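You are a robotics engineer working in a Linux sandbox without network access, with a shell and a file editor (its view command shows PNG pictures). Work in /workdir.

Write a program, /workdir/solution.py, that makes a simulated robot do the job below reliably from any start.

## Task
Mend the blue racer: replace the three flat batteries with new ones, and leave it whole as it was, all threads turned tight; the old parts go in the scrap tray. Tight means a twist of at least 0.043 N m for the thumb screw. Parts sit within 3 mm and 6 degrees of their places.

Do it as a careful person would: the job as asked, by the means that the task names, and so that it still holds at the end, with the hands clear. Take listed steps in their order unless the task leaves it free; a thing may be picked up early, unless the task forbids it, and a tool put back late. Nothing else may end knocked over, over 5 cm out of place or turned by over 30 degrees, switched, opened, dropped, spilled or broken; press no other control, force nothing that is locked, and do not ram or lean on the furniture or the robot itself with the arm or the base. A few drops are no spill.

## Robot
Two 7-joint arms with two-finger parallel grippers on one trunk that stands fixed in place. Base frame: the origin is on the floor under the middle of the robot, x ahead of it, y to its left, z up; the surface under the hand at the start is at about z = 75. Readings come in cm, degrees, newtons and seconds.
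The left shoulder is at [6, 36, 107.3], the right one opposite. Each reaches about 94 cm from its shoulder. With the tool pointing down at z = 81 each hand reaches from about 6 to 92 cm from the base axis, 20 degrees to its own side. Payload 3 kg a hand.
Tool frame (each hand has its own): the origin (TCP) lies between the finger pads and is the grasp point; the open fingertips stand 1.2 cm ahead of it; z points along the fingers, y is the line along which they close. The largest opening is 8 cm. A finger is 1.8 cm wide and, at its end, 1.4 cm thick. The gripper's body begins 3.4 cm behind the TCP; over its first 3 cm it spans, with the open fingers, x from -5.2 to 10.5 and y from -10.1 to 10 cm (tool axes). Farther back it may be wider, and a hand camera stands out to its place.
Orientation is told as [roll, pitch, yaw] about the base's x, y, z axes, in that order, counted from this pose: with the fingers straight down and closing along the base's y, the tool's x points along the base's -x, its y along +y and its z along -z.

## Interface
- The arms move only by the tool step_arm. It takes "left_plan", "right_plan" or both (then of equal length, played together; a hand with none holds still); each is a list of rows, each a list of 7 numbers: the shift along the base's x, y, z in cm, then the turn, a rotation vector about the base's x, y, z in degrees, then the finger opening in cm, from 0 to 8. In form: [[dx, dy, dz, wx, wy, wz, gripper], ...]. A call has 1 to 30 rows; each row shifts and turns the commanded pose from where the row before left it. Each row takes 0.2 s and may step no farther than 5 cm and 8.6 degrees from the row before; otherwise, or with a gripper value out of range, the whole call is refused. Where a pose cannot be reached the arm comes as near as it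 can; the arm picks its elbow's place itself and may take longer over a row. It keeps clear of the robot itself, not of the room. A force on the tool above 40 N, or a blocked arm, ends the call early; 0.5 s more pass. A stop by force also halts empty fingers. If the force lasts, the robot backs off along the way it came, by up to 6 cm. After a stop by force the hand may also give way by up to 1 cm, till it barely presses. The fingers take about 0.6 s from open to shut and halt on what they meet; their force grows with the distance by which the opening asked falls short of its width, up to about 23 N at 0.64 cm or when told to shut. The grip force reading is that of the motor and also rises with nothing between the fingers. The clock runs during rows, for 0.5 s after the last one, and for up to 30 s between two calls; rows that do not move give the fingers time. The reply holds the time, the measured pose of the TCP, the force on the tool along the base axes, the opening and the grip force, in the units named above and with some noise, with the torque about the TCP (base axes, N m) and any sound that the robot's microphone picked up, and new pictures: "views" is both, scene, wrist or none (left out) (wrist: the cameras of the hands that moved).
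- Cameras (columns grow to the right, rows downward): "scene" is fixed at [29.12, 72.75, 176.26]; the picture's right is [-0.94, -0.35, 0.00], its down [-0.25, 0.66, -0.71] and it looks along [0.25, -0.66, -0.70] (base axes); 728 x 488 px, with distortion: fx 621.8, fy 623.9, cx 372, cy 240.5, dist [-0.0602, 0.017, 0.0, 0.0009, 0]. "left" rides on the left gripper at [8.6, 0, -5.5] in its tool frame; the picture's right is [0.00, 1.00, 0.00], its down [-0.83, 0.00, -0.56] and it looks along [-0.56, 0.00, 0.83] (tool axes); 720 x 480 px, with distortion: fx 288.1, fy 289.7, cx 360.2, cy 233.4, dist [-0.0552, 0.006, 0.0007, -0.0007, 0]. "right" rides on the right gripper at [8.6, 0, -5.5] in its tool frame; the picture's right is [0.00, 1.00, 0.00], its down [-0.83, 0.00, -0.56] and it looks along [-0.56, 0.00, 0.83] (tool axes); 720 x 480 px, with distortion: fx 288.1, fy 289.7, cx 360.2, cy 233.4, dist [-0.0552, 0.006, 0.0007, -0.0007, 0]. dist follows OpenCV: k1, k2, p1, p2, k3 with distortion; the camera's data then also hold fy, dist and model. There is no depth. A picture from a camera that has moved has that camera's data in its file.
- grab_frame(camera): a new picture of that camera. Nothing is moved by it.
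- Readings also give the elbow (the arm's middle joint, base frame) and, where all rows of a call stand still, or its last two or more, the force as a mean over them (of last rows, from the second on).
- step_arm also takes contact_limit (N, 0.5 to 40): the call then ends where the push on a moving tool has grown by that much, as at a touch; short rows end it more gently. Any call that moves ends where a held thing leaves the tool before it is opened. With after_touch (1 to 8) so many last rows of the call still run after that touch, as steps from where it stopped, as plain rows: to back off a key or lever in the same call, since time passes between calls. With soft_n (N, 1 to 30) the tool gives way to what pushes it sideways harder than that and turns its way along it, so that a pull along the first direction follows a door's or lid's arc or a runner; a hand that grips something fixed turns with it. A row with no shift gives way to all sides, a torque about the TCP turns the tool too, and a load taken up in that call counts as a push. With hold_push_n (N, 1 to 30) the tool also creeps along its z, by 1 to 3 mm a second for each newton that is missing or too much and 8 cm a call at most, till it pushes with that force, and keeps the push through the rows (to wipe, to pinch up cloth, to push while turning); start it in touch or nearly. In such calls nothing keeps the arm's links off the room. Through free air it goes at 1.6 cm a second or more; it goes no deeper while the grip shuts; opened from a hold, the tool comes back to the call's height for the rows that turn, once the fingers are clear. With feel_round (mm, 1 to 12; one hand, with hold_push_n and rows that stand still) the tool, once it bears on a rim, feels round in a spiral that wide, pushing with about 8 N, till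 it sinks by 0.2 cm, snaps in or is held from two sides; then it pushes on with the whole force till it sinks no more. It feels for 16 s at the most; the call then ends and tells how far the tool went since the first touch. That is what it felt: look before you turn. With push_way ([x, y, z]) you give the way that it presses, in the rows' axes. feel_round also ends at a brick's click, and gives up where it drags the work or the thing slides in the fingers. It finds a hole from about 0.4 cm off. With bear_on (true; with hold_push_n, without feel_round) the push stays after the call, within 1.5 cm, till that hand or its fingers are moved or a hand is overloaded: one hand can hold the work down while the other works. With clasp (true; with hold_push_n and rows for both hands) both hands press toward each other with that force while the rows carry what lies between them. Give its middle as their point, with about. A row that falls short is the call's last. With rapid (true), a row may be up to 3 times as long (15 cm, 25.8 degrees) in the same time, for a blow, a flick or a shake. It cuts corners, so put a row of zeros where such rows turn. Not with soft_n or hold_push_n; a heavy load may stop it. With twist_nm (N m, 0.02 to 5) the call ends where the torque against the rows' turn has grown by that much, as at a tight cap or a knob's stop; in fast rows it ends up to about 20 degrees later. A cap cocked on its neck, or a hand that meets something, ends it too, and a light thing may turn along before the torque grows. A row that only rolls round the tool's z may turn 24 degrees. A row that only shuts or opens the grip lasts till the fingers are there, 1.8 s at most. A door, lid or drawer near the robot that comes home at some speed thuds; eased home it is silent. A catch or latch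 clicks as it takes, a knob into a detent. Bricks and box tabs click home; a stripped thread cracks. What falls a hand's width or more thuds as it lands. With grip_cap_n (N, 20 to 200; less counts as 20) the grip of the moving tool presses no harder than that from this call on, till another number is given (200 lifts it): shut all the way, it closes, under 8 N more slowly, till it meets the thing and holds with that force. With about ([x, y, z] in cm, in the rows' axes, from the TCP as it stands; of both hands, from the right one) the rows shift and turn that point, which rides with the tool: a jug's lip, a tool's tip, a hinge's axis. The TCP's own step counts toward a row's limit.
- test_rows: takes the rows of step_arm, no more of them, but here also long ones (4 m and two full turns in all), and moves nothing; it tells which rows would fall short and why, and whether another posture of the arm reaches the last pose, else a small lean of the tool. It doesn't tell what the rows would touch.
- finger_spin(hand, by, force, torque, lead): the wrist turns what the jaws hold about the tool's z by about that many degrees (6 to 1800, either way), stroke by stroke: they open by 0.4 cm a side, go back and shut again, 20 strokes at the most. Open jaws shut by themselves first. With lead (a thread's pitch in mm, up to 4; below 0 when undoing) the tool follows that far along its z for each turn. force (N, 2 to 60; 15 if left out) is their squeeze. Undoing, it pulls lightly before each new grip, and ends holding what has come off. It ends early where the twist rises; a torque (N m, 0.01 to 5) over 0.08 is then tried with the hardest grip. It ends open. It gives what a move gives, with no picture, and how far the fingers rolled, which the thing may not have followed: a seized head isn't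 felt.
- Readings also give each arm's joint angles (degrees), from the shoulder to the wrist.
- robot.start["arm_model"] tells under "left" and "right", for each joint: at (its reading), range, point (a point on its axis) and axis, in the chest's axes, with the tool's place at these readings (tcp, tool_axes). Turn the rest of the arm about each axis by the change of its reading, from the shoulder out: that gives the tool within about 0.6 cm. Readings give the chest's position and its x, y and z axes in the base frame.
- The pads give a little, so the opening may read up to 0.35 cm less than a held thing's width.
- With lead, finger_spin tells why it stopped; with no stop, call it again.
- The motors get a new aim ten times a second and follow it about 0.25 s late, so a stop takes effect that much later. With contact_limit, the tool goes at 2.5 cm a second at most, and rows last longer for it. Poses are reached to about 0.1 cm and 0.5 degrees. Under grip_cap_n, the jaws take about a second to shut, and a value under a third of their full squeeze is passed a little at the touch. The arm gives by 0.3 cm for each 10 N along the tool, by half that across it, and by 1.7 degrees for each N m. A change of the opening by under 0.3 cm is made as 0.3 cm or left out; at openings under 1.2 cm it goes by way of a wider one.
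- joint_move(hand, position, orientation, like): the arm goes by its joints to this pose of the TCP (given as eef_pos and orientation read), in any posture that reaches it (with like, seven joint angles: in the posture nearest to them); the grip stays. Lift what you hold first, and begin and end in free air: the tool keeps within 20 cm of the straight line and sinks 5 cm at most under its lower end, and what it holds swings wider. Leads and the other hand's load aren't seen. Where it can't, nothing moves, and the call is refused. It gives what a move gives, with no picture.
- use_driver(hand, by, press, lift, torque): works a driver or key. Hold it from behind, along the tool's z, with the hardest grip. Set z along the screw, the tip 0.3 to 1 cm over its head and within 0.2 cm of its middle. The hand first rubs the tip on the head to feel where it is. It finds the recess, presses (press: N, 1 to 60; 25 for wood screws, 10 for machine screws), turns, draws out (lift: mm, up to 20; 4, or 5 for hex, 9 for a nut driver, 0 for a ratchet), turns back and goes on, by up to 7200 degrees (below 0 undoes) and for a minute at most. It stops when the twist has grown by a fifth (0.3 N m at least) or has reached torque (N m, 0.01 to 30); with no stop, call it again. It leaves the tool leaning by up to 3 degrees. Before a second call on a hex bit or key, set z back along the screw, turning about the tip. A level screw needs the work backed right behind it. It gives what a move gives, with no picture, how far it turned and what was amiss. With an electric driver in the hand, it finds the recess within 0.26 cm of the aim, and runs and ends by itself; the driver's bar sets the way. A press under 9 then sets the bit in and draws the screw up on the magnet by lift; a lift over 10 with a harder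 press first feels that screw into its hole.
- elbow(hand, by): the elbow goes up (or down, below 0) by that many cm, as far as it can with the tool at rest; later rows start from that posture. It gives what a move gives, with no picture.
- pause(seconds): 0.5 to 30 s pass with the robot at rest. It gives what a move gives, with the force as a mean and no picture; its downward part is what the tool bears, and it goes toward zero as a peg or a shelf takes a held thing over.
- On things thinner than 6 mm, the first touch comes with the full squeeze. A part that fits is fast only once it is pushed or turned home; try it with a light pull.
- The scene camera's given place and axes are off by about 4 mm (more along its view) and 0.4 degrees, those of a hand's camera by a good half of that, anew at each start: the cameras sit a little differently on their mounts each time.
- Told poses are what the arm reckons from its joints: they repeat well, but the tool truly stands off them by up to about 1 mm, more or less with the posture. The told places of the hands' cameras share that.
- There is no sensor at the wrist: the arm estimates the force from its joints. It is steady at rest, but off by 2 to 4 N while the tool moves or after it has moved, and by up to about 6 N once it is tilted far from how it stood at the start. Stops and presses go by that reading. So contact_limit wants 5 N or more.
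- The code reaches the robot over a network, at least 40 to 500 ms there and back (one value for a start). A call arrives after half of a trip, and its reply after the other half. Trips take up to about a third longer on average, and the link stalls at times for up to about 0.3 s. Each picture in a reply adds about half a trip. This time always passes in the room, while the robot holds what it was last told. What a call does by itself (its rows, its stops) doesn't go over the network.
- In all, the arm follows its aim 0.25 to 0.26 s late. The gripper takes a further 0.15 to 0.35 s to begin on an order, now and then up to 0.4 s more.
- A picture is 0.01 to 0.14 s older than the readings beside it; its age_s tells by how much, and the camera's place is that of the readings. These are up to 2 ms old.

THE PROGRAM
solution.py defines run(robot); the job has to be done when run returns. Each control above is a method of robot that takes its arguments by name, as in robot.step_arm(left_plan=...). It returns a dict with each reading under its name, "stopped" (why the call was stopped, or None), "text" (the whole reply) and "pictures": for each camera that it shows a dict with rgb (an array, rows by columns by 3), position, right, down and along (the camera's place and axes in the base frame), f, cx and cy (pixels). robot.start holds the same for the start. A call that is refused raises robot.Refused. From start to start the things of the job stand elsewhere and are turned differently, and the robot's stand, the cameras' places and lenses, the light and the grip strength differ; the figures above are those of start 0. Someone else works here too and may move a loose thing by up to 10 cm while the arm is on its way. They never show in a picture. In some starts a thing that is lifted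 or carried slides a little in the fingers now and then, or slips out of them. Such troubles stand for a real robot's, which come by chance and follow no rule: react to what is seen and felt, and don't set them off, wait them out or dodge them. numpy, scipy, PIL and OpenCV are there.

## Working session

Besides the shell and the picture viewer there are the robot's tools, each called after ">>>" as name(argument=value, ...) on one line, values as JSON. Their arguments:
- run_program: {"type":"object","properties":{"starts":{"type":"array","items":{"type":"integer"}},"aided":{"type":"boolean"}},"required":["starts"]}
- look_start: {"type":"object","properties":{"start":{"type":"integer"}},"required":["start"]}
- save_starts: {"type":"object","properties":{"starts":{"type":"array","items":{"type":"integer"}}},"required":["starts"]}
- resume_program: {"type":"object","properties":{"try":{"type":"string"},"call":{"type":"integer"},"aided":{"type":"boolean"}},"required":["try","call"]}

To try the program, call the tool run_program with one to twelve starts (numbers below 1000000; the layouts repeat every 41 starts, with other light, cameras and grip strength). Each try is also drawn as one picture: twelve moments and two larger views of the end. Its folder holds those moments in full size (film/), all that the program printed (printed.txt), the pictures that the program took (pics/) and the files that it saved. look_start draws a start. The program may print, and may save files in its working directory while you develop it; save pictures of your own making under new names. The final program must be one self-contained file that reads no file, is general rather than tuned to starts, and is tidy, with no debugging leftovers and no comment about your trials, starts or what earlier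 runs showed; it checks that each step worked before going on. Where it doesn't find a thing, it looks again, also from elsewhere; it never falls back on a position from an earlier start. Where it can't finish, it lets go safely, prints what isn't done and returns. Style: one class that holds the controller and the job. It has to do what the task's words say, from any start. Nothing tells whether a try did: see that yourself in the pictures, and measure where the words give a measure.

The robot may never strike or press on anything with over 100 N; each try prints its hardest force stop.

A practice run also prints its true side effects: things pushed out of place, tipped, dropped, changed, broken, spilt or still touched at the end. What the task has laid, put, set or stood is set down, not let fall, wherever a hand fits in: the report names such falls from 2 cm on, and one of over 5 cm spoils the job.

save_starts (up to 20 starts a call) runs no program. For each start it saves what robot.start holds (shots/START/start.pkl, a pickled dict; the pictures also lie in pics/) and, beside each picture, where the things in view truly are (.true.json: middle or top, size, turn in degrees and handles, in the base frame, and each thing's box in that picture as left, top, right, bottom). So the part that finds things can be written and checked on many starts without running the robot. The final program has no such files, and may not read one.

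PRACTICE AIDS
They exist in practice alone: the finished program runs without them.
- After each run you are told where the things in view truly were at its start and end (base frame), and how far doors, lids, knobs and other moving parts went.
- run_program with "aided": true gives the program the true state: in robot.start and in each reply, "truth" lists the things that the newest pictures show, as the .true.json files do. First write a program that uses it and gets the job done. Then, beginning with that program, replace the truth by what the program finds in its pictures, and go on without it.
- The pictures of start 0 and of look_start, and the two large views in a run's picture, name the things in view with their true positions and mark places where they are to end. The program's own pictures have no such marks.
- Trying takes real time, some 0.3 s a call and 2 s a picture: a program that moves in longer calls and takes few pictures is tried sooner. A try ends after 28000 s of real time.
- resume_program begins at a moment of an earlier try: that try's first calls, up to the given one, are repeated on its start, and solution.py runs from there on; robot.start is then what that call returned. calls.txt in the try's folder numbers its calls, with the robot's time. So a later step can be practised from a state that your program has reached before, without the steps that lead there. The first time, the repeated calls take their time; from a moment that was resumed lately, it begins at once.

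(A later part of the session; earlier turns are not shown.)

```bash
cd /workdir && sed -n 871,1298p p2.py
```

```text
        aim = self.aim_for([goal]).aim
        self.settle(raised(aim, depth))
        self.touch(depth + .4, force)
        return self.stance()[2] - aim[2]

    def release(self, room=.8):
        thing, self.held = self.held, None
        thing.frame, thing.seen = self.tool() @ thing.grasp, True
        self.move(opening=min(thing.width + room, 8), wait=2)
        self.lift(3, step=1)

    def lay(self, goals, allowance=.5):
        """Lays the held thing down at the handiest of the goals."""
        lowest = min(goal[2, 3] for goal in goals)
        for _ in range(3):
            plan = self.aim_for(goals)
            self.travel(raised(plan.aim, 2))
            if abs(plan.aim[3] - self.stance()[3]) > 5:
                raise RuntimeError("the hand does not get to its place")
            self.look()
            stopped = self.lift(plan.aim[2] + 2 - self.stance()[2], step=.5, contact_limit=9)
            if not stopped and self.lower(plan.goal, 1.5) + plan.goal[2, 3] < lowest + allowance:
                return self.release(1.4 if self.held is self.cover else .8)
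            goals = [goal for goal in goals if distance(goal, plan.goal) > 1.5] or goals
        raise RuntimeError(f"there is no room to lay {self.held.name} down")

    def insert(self, goals, marks, shifts, allowance, force=5):
        """Brings the held thing into a place on the car or its board that fits it closely.
        Where it stands too high, it is tried again after each of the shifts."""
        plan = self.aim_for(self.on_car(goals))
        goal = within(self.car, plan.goal)
        self.travel(raised(plan.aim, 2.6))
        if marks and not self.see_car([self.look()], marks):
            self.find_marks(marks)
            self.travel(raised(self.aim_for([self.car @ goal]).aim, 2.6))
        self.descend(raised(self.aim_for([self.car @ goal]).aim, 2.2))
        view = self.look()
        if marks:
            self.see_car([view], marks)
        for shift in [np.zeros(3), *shifts]:
            excess = self.lower(self.car @ pose(shift) @ goal, 1.3, force)
            if excess < allowance or "snap" in self.reading["text"]:
                return
            self.lift(.8)
            self.look()
        raise RuntimeError(f"{self.held.name} does not go into its place")

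    def find_marks(self, marks):
        """Looks for marks of the car from other sides, and then for the car as a whole."""
        for _ in range(2):
            middle = np.mean([shape.mean(0) for shape, _ in marks], 0) * [1, 1, 0]
            views = self.look_round(place(self.car, middle), 8, (0, -90, -180), back=3)
            if any([self.see_car([view], marks) for view in views]):
                return
            height = self.car[2, 3]
            views = self.find_car(views)
            self.car[2, 3] = height
            self.car = fit(views, [SWITCH, STAND_HOLE, *marks], self.car, [1, 1, 0, 0, 0, 2], 1.2).frame
        raise RuntimeError("the marks on the racer do not show")

    def clear_hand(self):
        """Lays down what the hand holds, and takes the hand up and out of harm's way."""
        thing = self.held
        if thing:
            try:
                self.lay(self.rests(thing))
            except RuntimeError as trouble:
                print(trouble)
            if self.held:
                self.lift(-15, step=.3, contact_limit=6)
                self.release()
            thing.seen = False
        if self.hand:
            self.move(opening=max(self.opening[self.hand], self.width() + .8)
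                      if self.width() < 7.2 else 8)
            self.lift(max(self.car[2, 3] + 6 - self.stance()[2], 0), step=1)

    def persist(self, step):
        self.misses = []
        for _ in range(7):
            try:
                return step()
            except RuntimeError as trouble:
                print(trouble)
                self.clear_hand()
        raise LookupError("a step keeps going wrong")

    # ---------------------------------------------------------------------- the steps

    def add(self, kind, seat, seated=False):
        thing = SimpleNamespace(**kind, frame=self.car @ seat, home=self.car @ seat,
                                seat=seat if seated else None, seen=True, settled=False,
                                lifted=False)
        self.things.append(thing)
        return thing

    def survey(self):
        """Finds the car, calibrates both hands on it, and takes stock of the board."""
        starts = {hand: self.look(hand, self.robot.start["pictures"][hand]) for hand in SIDE}
        self.find_car(list(starts.values()))
        views, first = [], None
        for hand in (self.hand, OTHER[self.hand]):
            self.use(hand)
            views += self.calibrate()
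            first = self.car.copy() if first is None else first
            if distance(first, self.car) < .5:
                self.offset[hand] += (first - self.car)[:3, 3]
                self.car = first.copy()
            self.move(opening=8)
            views += self.look_round(place(self.car, (16 * SIDE[hand], 9, 0)), 14, (-20, -120))
            self.park(hand)
            views += [self.look(), mounted(starts[hand], self.mount[hand])]
        self.first_views, self.things = views, []
        self.screw = self.add(SCREW, pose((*THREAD, SCREW_TIGHT)), seated=True)
        self.cover = self.add(COVER, COVER_SEAT, seated=True)
        self.flat = [self.add(FLAT_CELL, pose((x, 0, -.1), 90), seated=True) for x in sorted(SLOTS)]
        self.new = [self.add(NEW_CELL, clip) for clip in CLIPS]
        self.tray = self.add(TRAY, pose((0, 10, BOARD + 1.5)))
        found = self.recognise(self.tray, views, self.car[:3, 3], 35)
        if found.score > SURE:
            self.tray.frame = found.frame
        else:
            self.search(self.tray)

    def over_thread(self, height, roll=0):
        """The upright stance over the thread, with the fingertips at a height."""
        stance = np.r_[place(self.car, (*THREAD, height + FINGERTIP)), 0, 0]
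        stance[3] = SIDE[self.hand] * (roll - wrist_roll(self.hand, stance))
        return stance

    def feel_head(self):
        """The height of the screw's head above the chassis."""
        aim = self.over_thread(SCREW_LOOSE + 1)
        self.go(raised(aim, .5))
        self.go(aim, opening=0)
        self.touch(1.6)
        height = self.stance()[2] - FINGERTIP - self.car[2, 3]
        self.lift(1.2)
        return height

    def surround_head(self, height):
        """Brings the open fingers round the screw's head, with their tips at a height."""
        self.go(self.over_thread(self.head_height + .5), opening=2.6)
        self.descend(self.over_thread(height))
        self.settle(self.over_thread(height))

    def strokes(self, count, way):
        """Turns the screw by wrist strokes; upward of zero the way undoes it."""
        for _ in range(count):
            self.move([0, 0, 0, self.over_thread(0)[3] - 144 * way - self.stance()[3], 0], 2.6)
            self.move([0, 0, 0, 288 * way, 0], 0)
            if abs(self.width() - 1.47) > .3:
                raise RuntimeError("the fingers have missed the screw")

    def centre_on_head(self):
        """Finds the screw's head from two opposite sides, so that the errors cancel."""
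        head = (disc(.77, -HALF_HEAD, HALF_HEAD, THREAD), WARM)
        frames = []
        self.travel(self.over_thread(3, -90), 3)
        for roll in (-90, 90):
            self.descend(self.over_thread(3, roll))
            found = fit([self.look()], [head], self.car @ pose((0, 0, self.head_height - HALF_HEAD)),
                        [.5, .5, 0, 0, 0, 0], .6)
            if found.match < .5:
                return False
            frames.append(found.frame)
        self.car[:2, 3] = np.mean(frames, 0)[:2, 3]
        return True

    def screw_hand(self):
        frame = self.car @ pose((*THREAD, 2.4))
        return max(SIDE, key=lambda hand: reach_left(hand, frame))

    def unscrew(self):
        self.use(self.screw_hand())
        if not self.centre_on_head():
            self.find_marks([SWITCH, SEATED_HEAD])
            raise RuntimeError("the screw's head does not show")
        self.head_height = self.feel_head()
        self.tight_height = self.tight_height or self.head_height
        for count in (8, 3, 3):
            self.surround_head(self.tight_height - .2)
            self.strokes(count, 1)
            self.move(opening=2.6)
            self.lift(1.5)
            self.head_height = self.feel_head()
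            if self.head_height > self.tight_height + .3:
                break
        else:
            raise RuntimeError("the screw does not come loose")
        self.surround_head(self.head_height - .575)
        self.strokes(1, 1)
        self.move(opening=2.6)
        self.lift(2)
        self.screw.seat = None
        self.screw.frame = self.car @ pose((*THREAD, self.head_height - HALF_HEAD))

    def stand_screw(self):
        """Puts the screw, from wherever it is, upright in its stand."""
        screw, goals = self.screw, upright(STAND, SCREW_STOOD)
        if not screw.seen:
            self.search(screw)
        if self.is_upright() and distance(screw.frame, self.car @ goals[0]) < .6:
            return
        self.take(screw, lambda: self.on_car(goals))
        self.insert(goals, [STAND_HOLE], ring(.12), .65)
        self.release(1.4)
        screw.frame, views = self.car @ goals[0], [self.look()]
        if not self.see(screw, views, .3) or screw_lie(views, screw.frame[:3, 3])[2, 2] < .9:
            screw.seen = False
            raise RuntimeError("the screw does not stand in its stand")

    def is_covered(self):
        seat = within(self.car @ COVER_SEAT, self.cover.frame)
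        return np.linalg.norm(seat[:3, 3]) < .5 and seat[0, 0] > .99

    def unlatch(self, plan):
        """Pulls the cover off its catch, while the other hand holds the car down."""
        other = OTHER[self.hand]
        press = self.holding_stance(other, plan.aim)
        outside = press + [-3, 12 * SIDE[other], 10, 0, 0]
        try:
            self.go(outside, other, opening=3)
            self.go(raised(press, 1.6), other, step=2)
            if not self.touch(2.6, 6, other) or abs(self.stance(other)[2] - press[2]) > .5:
                raise RuntimeError("the other hand does not feel the racer")
            self.move(hand=other, wait=8, hold_push_n=15, bear_on=True, push_way=[0, 0, -1])
            self.close_on(self.cover, plan)
            gap = self.stance()[2] - self.stance(other)[2]
            self.lift(1.2, step=.1)
            if self.stance()[2] - self.stance(other)[2] < gap + .8:
                self.go(plan.aim, step=.3)
                self.cover.seat, self.held = COVER_SEAT, None
                self.move(opening=plan.opening)
                raise RuntimeError("the cover does not come off its catch")
        finally:
            held, self.held = self.held, None
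            self.move([0, 3 * SIDE[other], 4, 0, 0], hand=other, step=2)
            self.move(outside - self.stance(other), hand=other)
            self.park(other)
            self.held = held

    def holding_stance(self, hand, facing):
        """The stance that presses on the chassis in front of the other hand's stance."""
        end = np.sign(frame_of(facing)[:3, 0] @ self.car[:3, 0])
        return wound(hand, stance_of(self.car @ pose((8.7 * end, 0, 1.5), 90 + 90 * end, -28)))

    def room_to_hold(self, plan):
        """The cost of a grip on the seated cover that leaves the other hand no way in."""
        if not self.is_covered():
            return 0
        other = OTHER[plan.hand]
        press = frame_of(self.holding_stance(other, plan.aim))
        return (HOPELESS * (plan.tool[1, 0] * SIDE[plan.hand] > 0 or plan.aim[4] > 1)
                + 20 * max(.4 - reach_left(other, press), 0))

    def remove_cover(self):
        if not self.cover.seen:
            self.search(self.cover)
        if self.cover.frame[2, 3] < self.car[2, 3] + BOARD + .8:
            return
        self.take(self.cover, lambda: self.rests(self.cover), self.room_to_hold)
        self.lay(self.rests(self.cover))

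    def in_tray(self, cell):
        return (abs(within(self.tray.frame, cell.frame)[:3, 3]) < [5, 4, 1.6]).all()

    def see_tray(self):
        load = [cell for cell in self.flat if cell.seen and self.in_tray(cell)]
        before = self.tray.frame
        if not self.see(self.tray, [self.look()], 1.5):
            self.search(self.tray)
        for cell in load:
            cell.frame = pose((self.tray.frame - before)[:3, 3]) @ cell.frame

    def count_scrap(self):
        """Finds anew those batteries that show in the tray."""
        out = [cell for cell in self.flat if cell.seat is None]
        for cell in out:
            cell.seen = False
        self.move(opening=8)
        views = self.look_round(self.tray.frame[:3, 3], 13, (60, -20, -100, -180), back=-3)
        for cell in out:
            found = self.recognise(cell, views, self.tray.frame[:3, 3], 6)
            if found.score > 2 * DOUBTFUL:
                cell.frame, cell.seen = found.frame, True

    def scrap(self, cell):
        def lanes():
            return [self.tray.frame @ lane for lane in TRAY_LANES]

        if not cell.seen and distance(cell.frame, self.tray.frame) < 12:
            self.count_scrap()
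        if not cell.seen:
            self.search(cell)
        if self.in_tray(cell):
            return
        self.take(cell, lanes)
        self.travel(raised(self.aim_for(lanes()).aim, 4.5))
        self.see_tray()
        self.lay(lanes(), 1.6)
        self.travel(self.stance())
        self.see_tray()
        self.see(cell, [self.look()], .6)
        if not self.in_tray(cell):
            cell.seen = False
            raise RuntimeError("a flat battery has missed the tray")

    def read_bay(self):
        """Reads from the marks in the empty bay on which side each slot has its plus."""
        self.use(max(SIDE, key=lambda hand: reach_left(hand, self.car) + 3 * (hand == self.hand)))
        views = self.look_round(self.car[:3, 3], 6, (-90, -180, 0), back=-2)
        for slot in SLOTS:
            match = {side: fit(views, [plus_mark(slot, side)], self.car, [.1, .1, 0, 0, 0, 0], .2).match
                     for side in (1, -1)}
            self.plus[slot] = max(match, key=match.get)
            if match[self.plus[slot]] < match[-self.plus[slot]] + .2:
                self.find_marks([SWITCH, THREAD_HOLE])
                raise RuntimeError("the marks in the bay do not show")
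        marks = [SWITCH, THREAD_HOLE, *(plus_mark(*mark) for mark in self.plus.items())]
        self.car = fit(views, marks, self.car, [.2, .2, 0, 0, 0, .5]).frame

    def cell_seat(self, slot):
        return pose((slot, -.08 * self.plus[slot], -.1), 90 * self.plus[slot])

    def fill(self, slot):
        seat = self.cell_seat(slot)
        spare = [cell for cell in self.new if cell.seat is None]
        for cell in spare:
            if not cell.seen:
                self.search(cell)
        mouth = pose(UP * (CONTACT_TOP + FULL_GRIP.bite - seat[2, 3])) @ seat
        cell = min(spare, key=lambda each: self.plan_grip(each, each.frame, [self.car @ mouth]).cost
                   - HOPELESS * (each.frame[2, 3] > self.car[2, 3] - 1))
        self.take(cell, lambda: [self.car @ mouth], lambda plan: HOPELESS * (not plan.grip.turn))
        marks = [plus_mark(x, self.plus[x]) for x in SLOTS[SLOTS.index(slot):]]
        self.insert([mouth], marks, grid([0], (.1, -.1, .2, -.2), [0]), .22)
        self.release()
        cell.frame = self.car @ seat
        shows = self.see(cell, [self.look()], .3) and distance(cell.frame, self.car @ seat) < .6
        cell.frame = self.car @ seat
        if not shows or not self.press_home(cell):
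            cell.seen = False
            raise RuntimeError("a new battery does not lie in its slot")
        cell.seat = seat

    def press_home(self, cell):
        """Presses on a battery in its slot, and tells whether it lies as low as it should."""
        top = np.r_[cell.frame[:3, 3] + (.7 + FINGERTIP) * UP, self.stance()[3:]]
        self.go(raised(top, 1), opening=0)
        self.touch(1.5, 7)
        excess = self.stance()[2] - top[2]
        self.lift(1.5)
        return abs(excess) < .27

    def refit_cover(self):
        self.take(self.cover, lambda: [self.car @ COVER_SEAT], self.room_to_hold)
        self.insert([COVER_SEAT], [], ring(.15, .3), .12, force=16)
        self.release(1.5)
        self.cover.seat, self.cover.frame = COVER_SEAT, self.car @ COVER_SEAT

    def start_screw(self):
        """Takes the screw from its stand, and turns it into its thread."""
        screw, goals = self.screw, upright(THREAD, SCREW_LOOSE)
        self.stand_screw()
        self.take(screw, lambda: self.on_car(goals))
        self.insert(goals, [TAB_HOLE], ring(.1, .2), .22)
        self.release(1.2)
        screw.frame, self.head_height = self.car @ goals[0], SCREW_LOOSE + HALF_HEAD
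        self.use(self.screw_hand())
        if not self.centre_on_head():
            screw.seen = False
            raise RuntimeError("the screw has not stayed in its hole")
        for _ in range(3):
            self.surround_head(self.tight_height - .2)
            self.strokes(6, -1)
            self.move(opening=2.6)
            self.lift(1.5)
            self.head_height = self.feel_head()
            if self.head_height < self.tight_height + .27:
                return
        screw.seen = False
        raise RuntimeError("the screw has not caught its thread")

    def tighten(self):
        aim = self.over_thread(self.tight_height - .2)
        self.go(raised(aim, 1.5), opening=2.6)
        stops = 0
        for _ in range(6):
            aim[3] = self.stance()[3]
            self.settle(aim)
            self.reading = self.robot.finger_spin(hand=self.hand, by=540, force=20, lead=.7,
                                                  torque=.06)
            self.opening[self.hand] = self.width()
            stops += "twist" in (self.reading["stopped"] or "")
            if stops == 2:
                break
        self.move(opening=2.6)
        self.lift(1.5)
        if stops < 2 or abs(self.feel_head() - self.tight_height) > .1:
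            raise RuntimeError("the screw is not tight yet")

    def run(self):
        steps = [("find the racer", self.survey),
                 ("undo the thumb screw", self.unscrew),
                 ("put the screw in its stand", self.stand_screw),
                 ("take the cover off", self.remove_cover),
                 *[(f"scrap flat battery {k + 1}", lambda k=k: self.scrap(self.flat[k]))
                   for k in range(3)],
                 ("read the bay's marks", self.read_bay),
                 *[(f"fit new battery {k + 1}", lambda k=k: self.fill(SLOTS[k])) for k in range(3)],
                 ("put the cover back", self.refit_cover),
                 ("put the thumb screw back", self.start_screw),
                 ("tighten the thumb screw", self.tighten)]
        try:
            while steps:
                self.persist(steps[0][1])
                steps.pop(0)
            print("The racer is mended.")
        except (LookupError, self.robot.Refused) as trouble:
            print(f"Stopped: {trouble}. Not done: {', '.join(name for name, _ in steps)}.")
            self.clear_hand()
        if self.hand:
            self.park(self.hand)


def run(robot):
    BatteryChange(robot).run()
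```

```bash
cd /workdir && ls runs | tr '\n' ' '; echo; ls runs/043* | head -20; cat fs.sh; cat sm.sh; cat wrap.py
```

```text
004_start0 005_start0 006_start0 007_start0 008_start0 009_start0 010_start0 011_start0 012_start0 013_start0 014_start0 015_start0 016_start0 017_start26 018_start1 018_start10 019_start1 020_start1 021_start1 022_start1 023_start2 023_start3 023_start4 023_start5 023_start6 023_start7 024_start4 025_start4 026_start11 026_start12 026_start13 026_start14 026_start15 026_start16 026_start17 026_start18 026_start8 026_start9 027_start3 028_start10 028_start13 028_start14 028_start18 028_start26 028_start6 029_start14 030_start10 030_start13 030_start26 030_start7 031_start1 031_start13 031_start2 031_start7 032_start13 032_start7 033_start19 033_start20 033_start21 033_start22 033_start23 033_start24 033_start25 033_start27 034_start20 035_start19 035_start20 035_start21 035_start22 035_start23 035_start25 036_start23 037_start20 037_start22 037_start23 037_start24 038_start0 038_start19 039_start14 039_start18 039_start20 039_start21 039_start22 039_start25 039_start27 039_start6 040_start0 040_start20 040_start22 040_start6 041_start10 041_start28 041_start29 041_start30 041_start31 041_start32 041_start33 041_start34 041_start35 041_start36 042_start1 042_start22 042_start36 042_start6 043_start37 043_start38 043_start39 043_start40 043_start42 043_start43 043_start44 043_start45 043_start46 043_start47 043_start48 043_start49 044_start47 045_start36 045_start47 046_start47 047_start1 047_start22 047_start36 047_start38 047_start43 047_start6 
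runs/043_start37:
calls.txt
cases.pkl
film
film.png
fits.pkl
log.txt
pics
printed.txt
solution.py

runs/043_start38:
calls.txt
cases.pkl
film
film.png
fits.pkl
log.txt
pics
printed.txt
#!/bin/sh
for d in runs/$1; do echo "== $d"; grep -E "FAULT|RECOGNISE|PRINT|PLAN|Error|LOWER" $d/log.txt | grep -vE "cost [0-4]\.[0-9] \(0.[345]+, [0-9]+, 0[.0-9]*, 0\)|left the fingers|scrap tray 35|LOWER.* -?0\.[01]" | sed 's/ battery//; s/  */ /g; s/RECOGNISE/REC/; s/PRINT //; s/, /,/g; s/ the thumb screw / /; s/ the / /g; s/ a / /g;s/\(\.[0-9]\)[0-9]\([],]\)/\1\2/g' | cut -c1-110 | uniq | head -${2:-45}; done
#!/bin/sh
grep -E "$2" runs/$1/log.txt | cut -c1-${3:-170}
"""dev wrapper: logs every call, every fit and (aided) the true errors"""
import sys,pickle,time,traceback,json,os,numpy as np,cv2
import final as F
CFG=json.load(open('/workdir/cfg.json')) if os.path.exists('/workdir/cfg.json') else {}
def r2(x): return np.round(np.asarray(x,float),2).tolist()
def stack(n=4):
    out=[];f=sys._getframe(2)
    while f:
        if f.f_code.co_filename.endswith('final.py') and f.f_code.co_name not in('move','lift','persist','run','<lambda>','<genexpr>','<listcomp>','<dictcomp>','go'): out.append(f.f_code.co_name)
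        f=f.f_back
    return '<'.join(out[:n])
class Proxy:
    def __init__(s,r): s.r=r;s.start=r.start;s.Refused=r.Refused;s.f=open('log.txt','w');s.truth=r.start.get('truth') or [];s.hook=None;s.t=0
    def log(s,*a): print(*a,file=s.f,flush=True)
    def __getattr__(s,name):
        def call(**kw):
            if s.hook: kw=s.hook(name,kw) or kw
            r=getattr(s.r,name)(**kw)
            if r.get('truth') and r.get('pictures'): s.truth=r['truth']
            if name=='grab_frame': s.log(f'c{s.r._n-1} PIC',kw['camera']);return r
            h=kw.get('hand') or ('left' if 'left_plan' in kw else 'right');s.t=r['time']
            ex=[t[:170] for t in r['text'].split('\n') if not t.startswith(('time','left_','right_','chest','left joints','right joints','stopped in'))]
            s.log(f"c{s.r._n-1} {r['time']}",h[0],stack(3),r[h+'_eef_pos'],r[h+'_orientation'],'Fz',r[h+'_wrist_force'][2],'Mz',r[h+'_moment'][2],'w',r[h+'_width'],'j',[int(r[h+'_joint angles'][k]) for k in (0,2,6)],(r['stopped'] or '')[:60],ex or '')
            return r
        return call
NAMES={'the thumb screw':'thumb screw','the cover':'cell cover','a flat battery':'flat battery','a new battery':'fresh battery','the scrap tray':'scrap tray'}
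def true_err(P,thing,frame):
    c=[t for t in P.truth if t['name']==NAMES[thing.name]]
    if not c: return None
    off={'the thumb screw':(0,0,-.575),'the cover':(-.95,0,0),'a new battery':(.1,0,0)}.get(thing.name,(0,0,0))
    p=F.place(frame,off);t=min(c,key=lambda t:np.linalg.norm(t['centre']-p));return r2(p-t['centre']),t['yaw'],t['tilt']
def run(robot):
    P=Proxy(robot);fit0=F.fit;views=[];fits=[];cases=[]
    def fit(vs,parts,frame,slack,span=0,axes=None):
        r=fit0(vs,parts,frame,slack,span,axes);st=stack(2)
        if not st.startswith(('sightings','supports','rate')):
            P.log('     fit',st,[v.n for v in vs],'m',round(r.match,2),'d',r2((F.stance_of(r.frame)-F.stance_of(frame)+180)%360-180))
            fits.append((st,[v.n for v in vs],parts,frame,r.frame,r.match,slack,span,axes))
        return r
    F.fit=fit;m0=F.mounted
    def mounted(v,m):
        m0(v,m)
        if not hasattr(v,'n'): v.n=len(views);v.call=P.r._n-1;v.truth=P.truth;views.append(None)
        else: views[v.n].at=v.at;views[v.n].axes=v.axes
        return v
    def dump():
        pickle.dump((views,fits),open('fits.pkl','wb'));pickle.dump(cases,open('cases.pkl','wb'))
    F.mounted=mounted
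    class Job(F.BatteryChange):
        def look(s,hand=None,picture=None):
            v=super().look(hand,picture);v.hand=hand or s.hand;v.tool=s.tool(v.hand);v.width=s.reading[v.hand+'_width'];v.car=None if s.car is None else s.car.copy();v.st=stack(3)
            views[v.n]=F.SimpleNamespace(**{**{k:x for k,x in vars(v).items() if k!='log'},'shades':{},'clear':np.packbits(v.clear)});return v
        def see(s,thing,vs,*a,**k):
            ok=super().see(thing,vs,*a,**k);P.log('   SEE',thing.name,ok,r2(F.stance_of(thing.frame)),'err',true_err(P,thing,thing.frame));return ok
        def recognise(s,thing,vs,middle,half,*a):
            tr=list({tuple(t['centre']):t for v in vs for t in v.truth if t['name']==NAMES[thing.name]}.values())
            tr=[t for t in tr if not any(o.seen and o is not thing and o.name==thing.name and np.linalg.norm(o.frame[:3,3]-t['centre'])<1.1 for o in s.things)]
            case=dict(views=[v.n for v in vs],first=[v.n for v in s.first_views],car=s.car.copy(),things=[(o.name,o.frame.copy(),o.seen,o.seat) for o in s.things],k=[o is thing for o in s.things].index(True),middle=middle,half=half,truth=tr);cases.append(case)
            ok=super().recognise(thing,vs,middle,half,*a);P.truth=tr or P.truth;e=ok.score and true_err(P,thing,ok.frame)
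            P.log('   RECOGNISE',thing.name,half,f'{ok.score:.2f}',ok.score and np.round(F.stance_of(F.within(s.car,ok.frame))).astype(int).tolist(),'err',e and e[0],*(['TRUE',[np.round(F.within(s.car,F.pose(t['centre']))[:3,3]).astype(int).tolist() for t in tr]] if not e or np.linalg.norm(e[0])>.5 else []))
            dump();return ok
        def see_grasp(s,v):
            super().see_grasp(v);P.log('   GRASP',s.held.name,r2(F.stance_of(s.held.grasp)),'err',true_err(P,s.held,s.tool()@s.held.grasp))
        def see_car(s,*a,**k):
            ok=super().see_car(*a,**k);P.log('   CAR',ok,r2(F.stance_of(s.car)));return ok
        def calibrate(s):
            r=super().calibrate();P.log('   CAL',s.hand,r2(s.mount[s.hand]),r2(F.stance_of(s.car)));return r
        def reach_for(s,thing,plan,*a):
            P.log('   PLAN',thing.name,plan.hand,r2(plan.aim),'cost',round(plan.cost,1),tuple(plan.grip)[1:2]+tuple(plan.grip)[4:7]);return super().reach_for(thing,plan,*a)
        def drag(s,thing,plan):
            P.log('   PLAN DRAG',thing.name,plan.hand,r2(plan.aim),plan.opening,r2(plan.shift),'cost',round(plan.cost,1));return super().drag(thing,plan)
        def lower(s,*a,**k):
            e=super().lower(*a,**k);P.log('   LOWER',s.held.name,round(e,2));return e
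        def feel_head(s):
            e=super().feel_head();P.log('   HEAD',round(e,2));return e
        def persist(s,step,*a):
            s.step_no=getattr(s,'step_no',0)+1;P.log('STEP',s.step_no,getattr(step,'__name__',''))
            try: return super().persist(step,*a)
            except LookupError as e:
                if not CFG.get('go_on') or s.step_no in(1,2,3,4,12,13): raise
                F.print('GAVE UP',e);s.clear_hand()
    F.print=lambda *a:(print(f'c{P.r._n-1}',' '.join(map(str,a))[:60]) if not CFG.get('faults') or 'GAVE' in str(a) or 'mended' in str(a) or 'Stopped' in str(a) else 0,P.log('PRINT',f'c{P.r._n-1}',' '.join(map(str,a))[:70]))
    job=Job(P)
    if CFG.get('faults'):
        import faults;faults.install(P,job,CFG,stack)
    try:
        if CFG.get('scenario'): import scen;getattr(scen,CFG['scenario'])(F,P,job,CFG)
        else: job.run()
    except Exception: P.log(traceback.format_exc());print(traceback.format_exc()[-700:])
    finally:
        import resource;dump();print('t',P.t,'MB',resource.getrusage(0).ru_maxrss//1024)
```

```bash
cd /workdir && for d in runs/02[3-9]* runs/03[03-8]* runs/041* runs/043* runs/044*; do if [ -f $d/log.txt ] && ! grep -q FAULT $d/log.txt; then grep -B2 "left the fingers" $d/log.txt | grep -E "^c[0-9]+ [0-9]" | tail -n 2 | cut -c1-150 | sed "s|^|$d |"; fi; done | head -40; grep -l "left the fingers" runs/033*/printed.txt
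```

```text
runs/028_start14 c340 641.1 r travel<insert<refit_cover [66.03, -13.68, 87.99] [-0.3, -0.2, 90.1] Fz -0.1 Mz -0.05 w 4.84 j7 -62.7 stopped in row 5 (right hand): the h
runs/028_start18 c197 449.0 l travel<scrap [68.23, 6.82, 88.66] [-0.3, -0.1, -89.9] Fz -0.2 Mz -0.05 w 4.8 j7 -36.3  
runs/028_start18 c198 452.4 l travel<scrap [61.72, 24.45, 88.68] [-0.4, -0.1, -166.0] Fz 0.1 Mz 0.17 w 2.42 j7 -114.8 stopped in row 12 (left hand): the held thing lef
runs/028_start6 c320 670.5 r travel<insert<fill [54.27, -27.43, 88.69] [-0.4, 0.0, 90.3] Fz -0.7 Mz -0.16 w 4.8 j7 -78.9  
runs/028_start6 c321 672.5 r travel<insert<fill [59.0, -13.4, 88.59] [-0.1, 0.2, 90.3] Fz 1.4 Mz 0.07 w 0.64 j7 -63.3 stopped in row 6 (right hand): the held thing le
runs/033_start19 c378 813.7 l travel<look_round<look_over [60.48, 27.72, 93.1] [-0.1, -0.1, -76.1] Fz -0.5 Mz 0.34 w 3.48 j [0, 7, -66] stopped in row 8 (left hand): t
runs/033_start20 c364 689.7 l travel<insert<fill [64.25, -17.35, 87.59] [0.0, 0.0, -91.6] Fz -1.3 Mz -0.06 w 4.79 j [35, 14, -44]  
runs/033_start20 c365 692.7 l travel<insert<fill [69.43, -1.77, 87.56] [0.1, -0.1, -90.7] Fz -0.5 Mz -0.04 w 3.04 j [20, 14, -53] stopped in row 12 (left hand): the he
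runs/033_start21 c560 1187.4 r travel<scrap [68.27, 16.62, 87.45] [-0.1, -9.0, 15.9] Fz -0.5 Mz -0.04 w 1.75 j [32, 15, 33] stopped in row 21 (right hand): the held th
runs/033_start21 c805 1547.7 r insert<start_screw [78.47, -8.55, 86.61] [-0.3, 0.0, 60.3] Fz 0.1 Mz -0.17 w 0.07 j [12, 13, -34] stopped in row 2 (right hand): the hel
runs/033_start22 c612 1164.8 r take<fill [77.34, -1.49, 85.63] [0.3, -15.8, 91.6] Fz 5.8 Mz -0.06 w 3.31 j [7, 26, -66] stopped in row 3 (right hand): the held thing l
runs/033_start22 c1246 2339.0 r travel<insert<refit_cover [81.43, -23.61, 86.78] [0.1, 0.0, 89.8] Fz -0.2 Mz -0.02 w 5.4 j [-1, 16, -73] stopped in row 6 (right hand):
runs/033_start25 c329 617.4 r travel<insert<fill [59.13, -27.31, 87.51] [0.1, 0.0, -90.1] Fz -1.8 Mz -0.2 w 4.81 j [17, -7, 96]  
runs/033_start25 c330 619.8 r travel<insert<fill [62.74, -17.84, 87.55] [0.0, 0.0, -20.4] Fz -0.4 Mz -0.17 w 4.34 j [12, 5, 40] stopped in row 10 (right hand): the hel
runs/041_start28 c138 287.0 r descend<insert<stand_screw [61.78, -8.69, 81.44] [0.3, -0.1, 44.6] Fz 2.0 Mz -0.11 w 0.0 j [10, 15, -9] stopped in row 13 (right hand): t
runs/041_start36 c296 583.3 r close_on<lift_out<pick [77.97, -0.4, 84.84] [0.1, -1.8, 89.7] Fz 4.0 Mz 0.08 w 4.8 j [14, 29, -56]  
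runs/041_start36 c297 585.0 r lift_out<pick<take [77.68, -0.18, 85.62] [0.7, -2.0, 89.9] Fz 3.2 Mz -0.12 w 2.89 j [14, 29, -56] stopped in row 4 (right hand): the held
runs/043_start45 c415 751.5 r pick<take<refit_cover [71.43, -8.55, 79.28] [0.1, 0.1, 89.4] Fz -0.8 Mz 0.01 w 5.85 j [6, 19, -55]  
runs/043_start45 c416 753.2 r carry<travel<insert [71.5, -8.62, 86.85] [0.0, 0.0, 89.5] Fz -0.5 Mz 0.03 w 4.84 j [5, 21, -56] stopped in row 6 (right hand): the held t
runs/033_start19/printed.txt
runs/033_start20/printed.txt
runs/033_start21/printed.txt
runs/033_start22/printed.txt
runs/033_start25/printed.txt
```

```bash
cd /workdir && grep -E "tighten" runs/043_start44/log.txt | cut -c1-330; cat runs/043_start44/printed.txt; awk 'length>100{print FILENAME": "FNR": "length}' p1.py p2.py; python3 -m pyflakes final.py 2>&1 | head; python3 -m pycodestyle --max-line-length=100 final.py 2>&1 | head -3
```

```text
STEP 14 tighten
c486 997.9 r tighten [73.27, -8.9, 87.01] [0.1, 0.0, 66.7] Fz -1.7 Mz 0.1 w 2.61 j [-3, 33, -29]  
c487 999.6 r settle<tighten [73.26, -9.03, 85.43] [0.1, 0.0, 66.7] Fz -1.6 Mz 0.11 w 2.61 j [-2, 33, -29]  
c488 1000.8 r settle<tighten [73.25, -9.02, 85.42] [0.1, 0.0, 66.7] Fz -1.6 Mz 0.1 w 2.61 j [-2, 33, -29]  
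c489 1002.1 r settle<tighten [73.31, -8.95, 85.41] [0.1, 0.0, 66.7] Fz -1.2 Mz 0.15 w 2.61 j [-2, 33, -29]  
c490 1003.4 r settle<tighten [73.31, -8.95, 85.42] [0.1, 0.0, 66.7] Fz -1.3 Mz 0.14 w 2.61 j [-2, 33, -29]  
c491 1043.8 r tighten [73.23, -8.97, 85.5] [0.0, 0.2, 66.5] Fz -0.3 Mz 0.04 w 2.48 j [5, 21, -34]  ['fingers rolled: 540.0', 'strokes: 5']
c492 1045.2 r settle<tighten [73.24, -8.97, 85.5] [0.0, 0.2, 66.5] Fz -0.3 Mz 0.03 w 2.48 j [5, 21, -34]  
c493 1046.4 r settle<tighten [73.25, -8.99, 85.39] [0.0, 0.2, 66.5] Fz -0.5 Mz 0.03 w 2.48 j [5, 21, -34]  
c494 1047.7 r settle<tighten [73.24, -8.99, 85.5] [0.0, 0.2, 66.5] Fz -0.4 Mz -0.01 w 2.48 j [5, 21, -34]  
c495 1048.9 r settle<tighten [73.3, -8.89, 85.39] [0.0, 0.2, 66.5] Fz -0.4 Mz 0.11 w 2.48 j [5, 21, -34]  
c496 1061.3 r tighten [73.29, -8.9, 85.41] [0.1, 0.1, 64.0] Fz -1.0 Mz -0.01 w 2.48 j [6, 20, -32] the twist at the wrist rose to the torque asked for ['fingers rolled: 2.0', 'strokes: 2', 'stopped: the twist at the wrist rose to the torque asked for']
c497 1062.6 r settle<tighten [73.29, -8.9, 85.41] [0.1, 0.1, 64.0] Fz -1.0 Mz -0.01 w 2.48 j [6, 20, -32]  
c498 1063.8 r settle<tighten [73.21, -8.99, 85.49] [0.1, 0.1, 64.0] Fz -1.4 Mz 0.03 w 2.48 j [5, 20, -32]  
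c499 1065.0 r settle<tighten [73.21, -8.99, 85.37] [0.1, 0.1, 64.0] Fz -1.4 Mz 0.1 w 2.48 j [5, 20, -32]  
c500 1066.3 r settle<tighten [73.38, -8.95, 85.5] [0.1, 0.1, 64.0] Fz -1.5 Mz 0.08 w 2.48 j [6, 20, -32]  
c501 1134.7 r tighten [73.22, -9.0, 85.44] [0.4, 0.5, 170.4] Fz -1.2 Mz 0.13 w 2.48 j [-3, 34, -131] the twist at the wrist rose to the torque asked for ['fingers rolled: 239.0', 'strokes: 10', 'stopped: the twist at the wrist rose to the torque asked for']
c502 1135.9 r tighten [73.22, -9.0, 85.44] [0.4, 0.5, 170.4] Fz -1.1 Mz 0.12 w 2.48 j [-3, 34, -131]  
c503 1137.2 r tighten [73.24, -9.0, 86.9] [0.4, 0.5, 170.4] Fz -2.4 Mz 0.11 w 2.48 j [-4, 35, -131]  
c504 1141.0 r feel_head<tighten [73.29, -8.97, 87.23] [0.4, -0.1, 67.0] Fz -2.1 Mz 0.02 w 2.48 j [8, 17, -37]  
c505 1143.4 r feel_head<tighten [73.27, -8.97, 86.66] [0.4, -0.1, 67.1] Fz -0.9 Mz -0.02 w 0.0 j [8, 17, -37]  
c506 1147.2 r touch<feel_head<tighten [73.26, -8.92, 85.66] [0.4, 0.0, 67.1] Fz -1.3 Mz 0.01 w 0.0 j [8, 17, -37] stopped in row 15 (right hand): the force on the tool change 
c507 1148.6 r feel_head<tighten [73.21, -9.03, 86.89] [0.3, -0.1, 67.1] Fz -1.2 Mz -0.02 w 0.0 j [8, 17, -37]  
c507 The racer is mended.
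t 1154.5 MB 238
p2.py: 43: 101
p2.py: 304: 102
p2.py: 444: 103
p2.py: 576: 101
p2.py: 678: 104
p2.py: 694: 101
p2.py: 702: 106
p2.py: 800: 101
p2.py: 928: 104
p2.py: 1032: 101
p2.py: 1184: 104
python3.13: No module named pyflakes
python3.13: No module named pycodestyle
```

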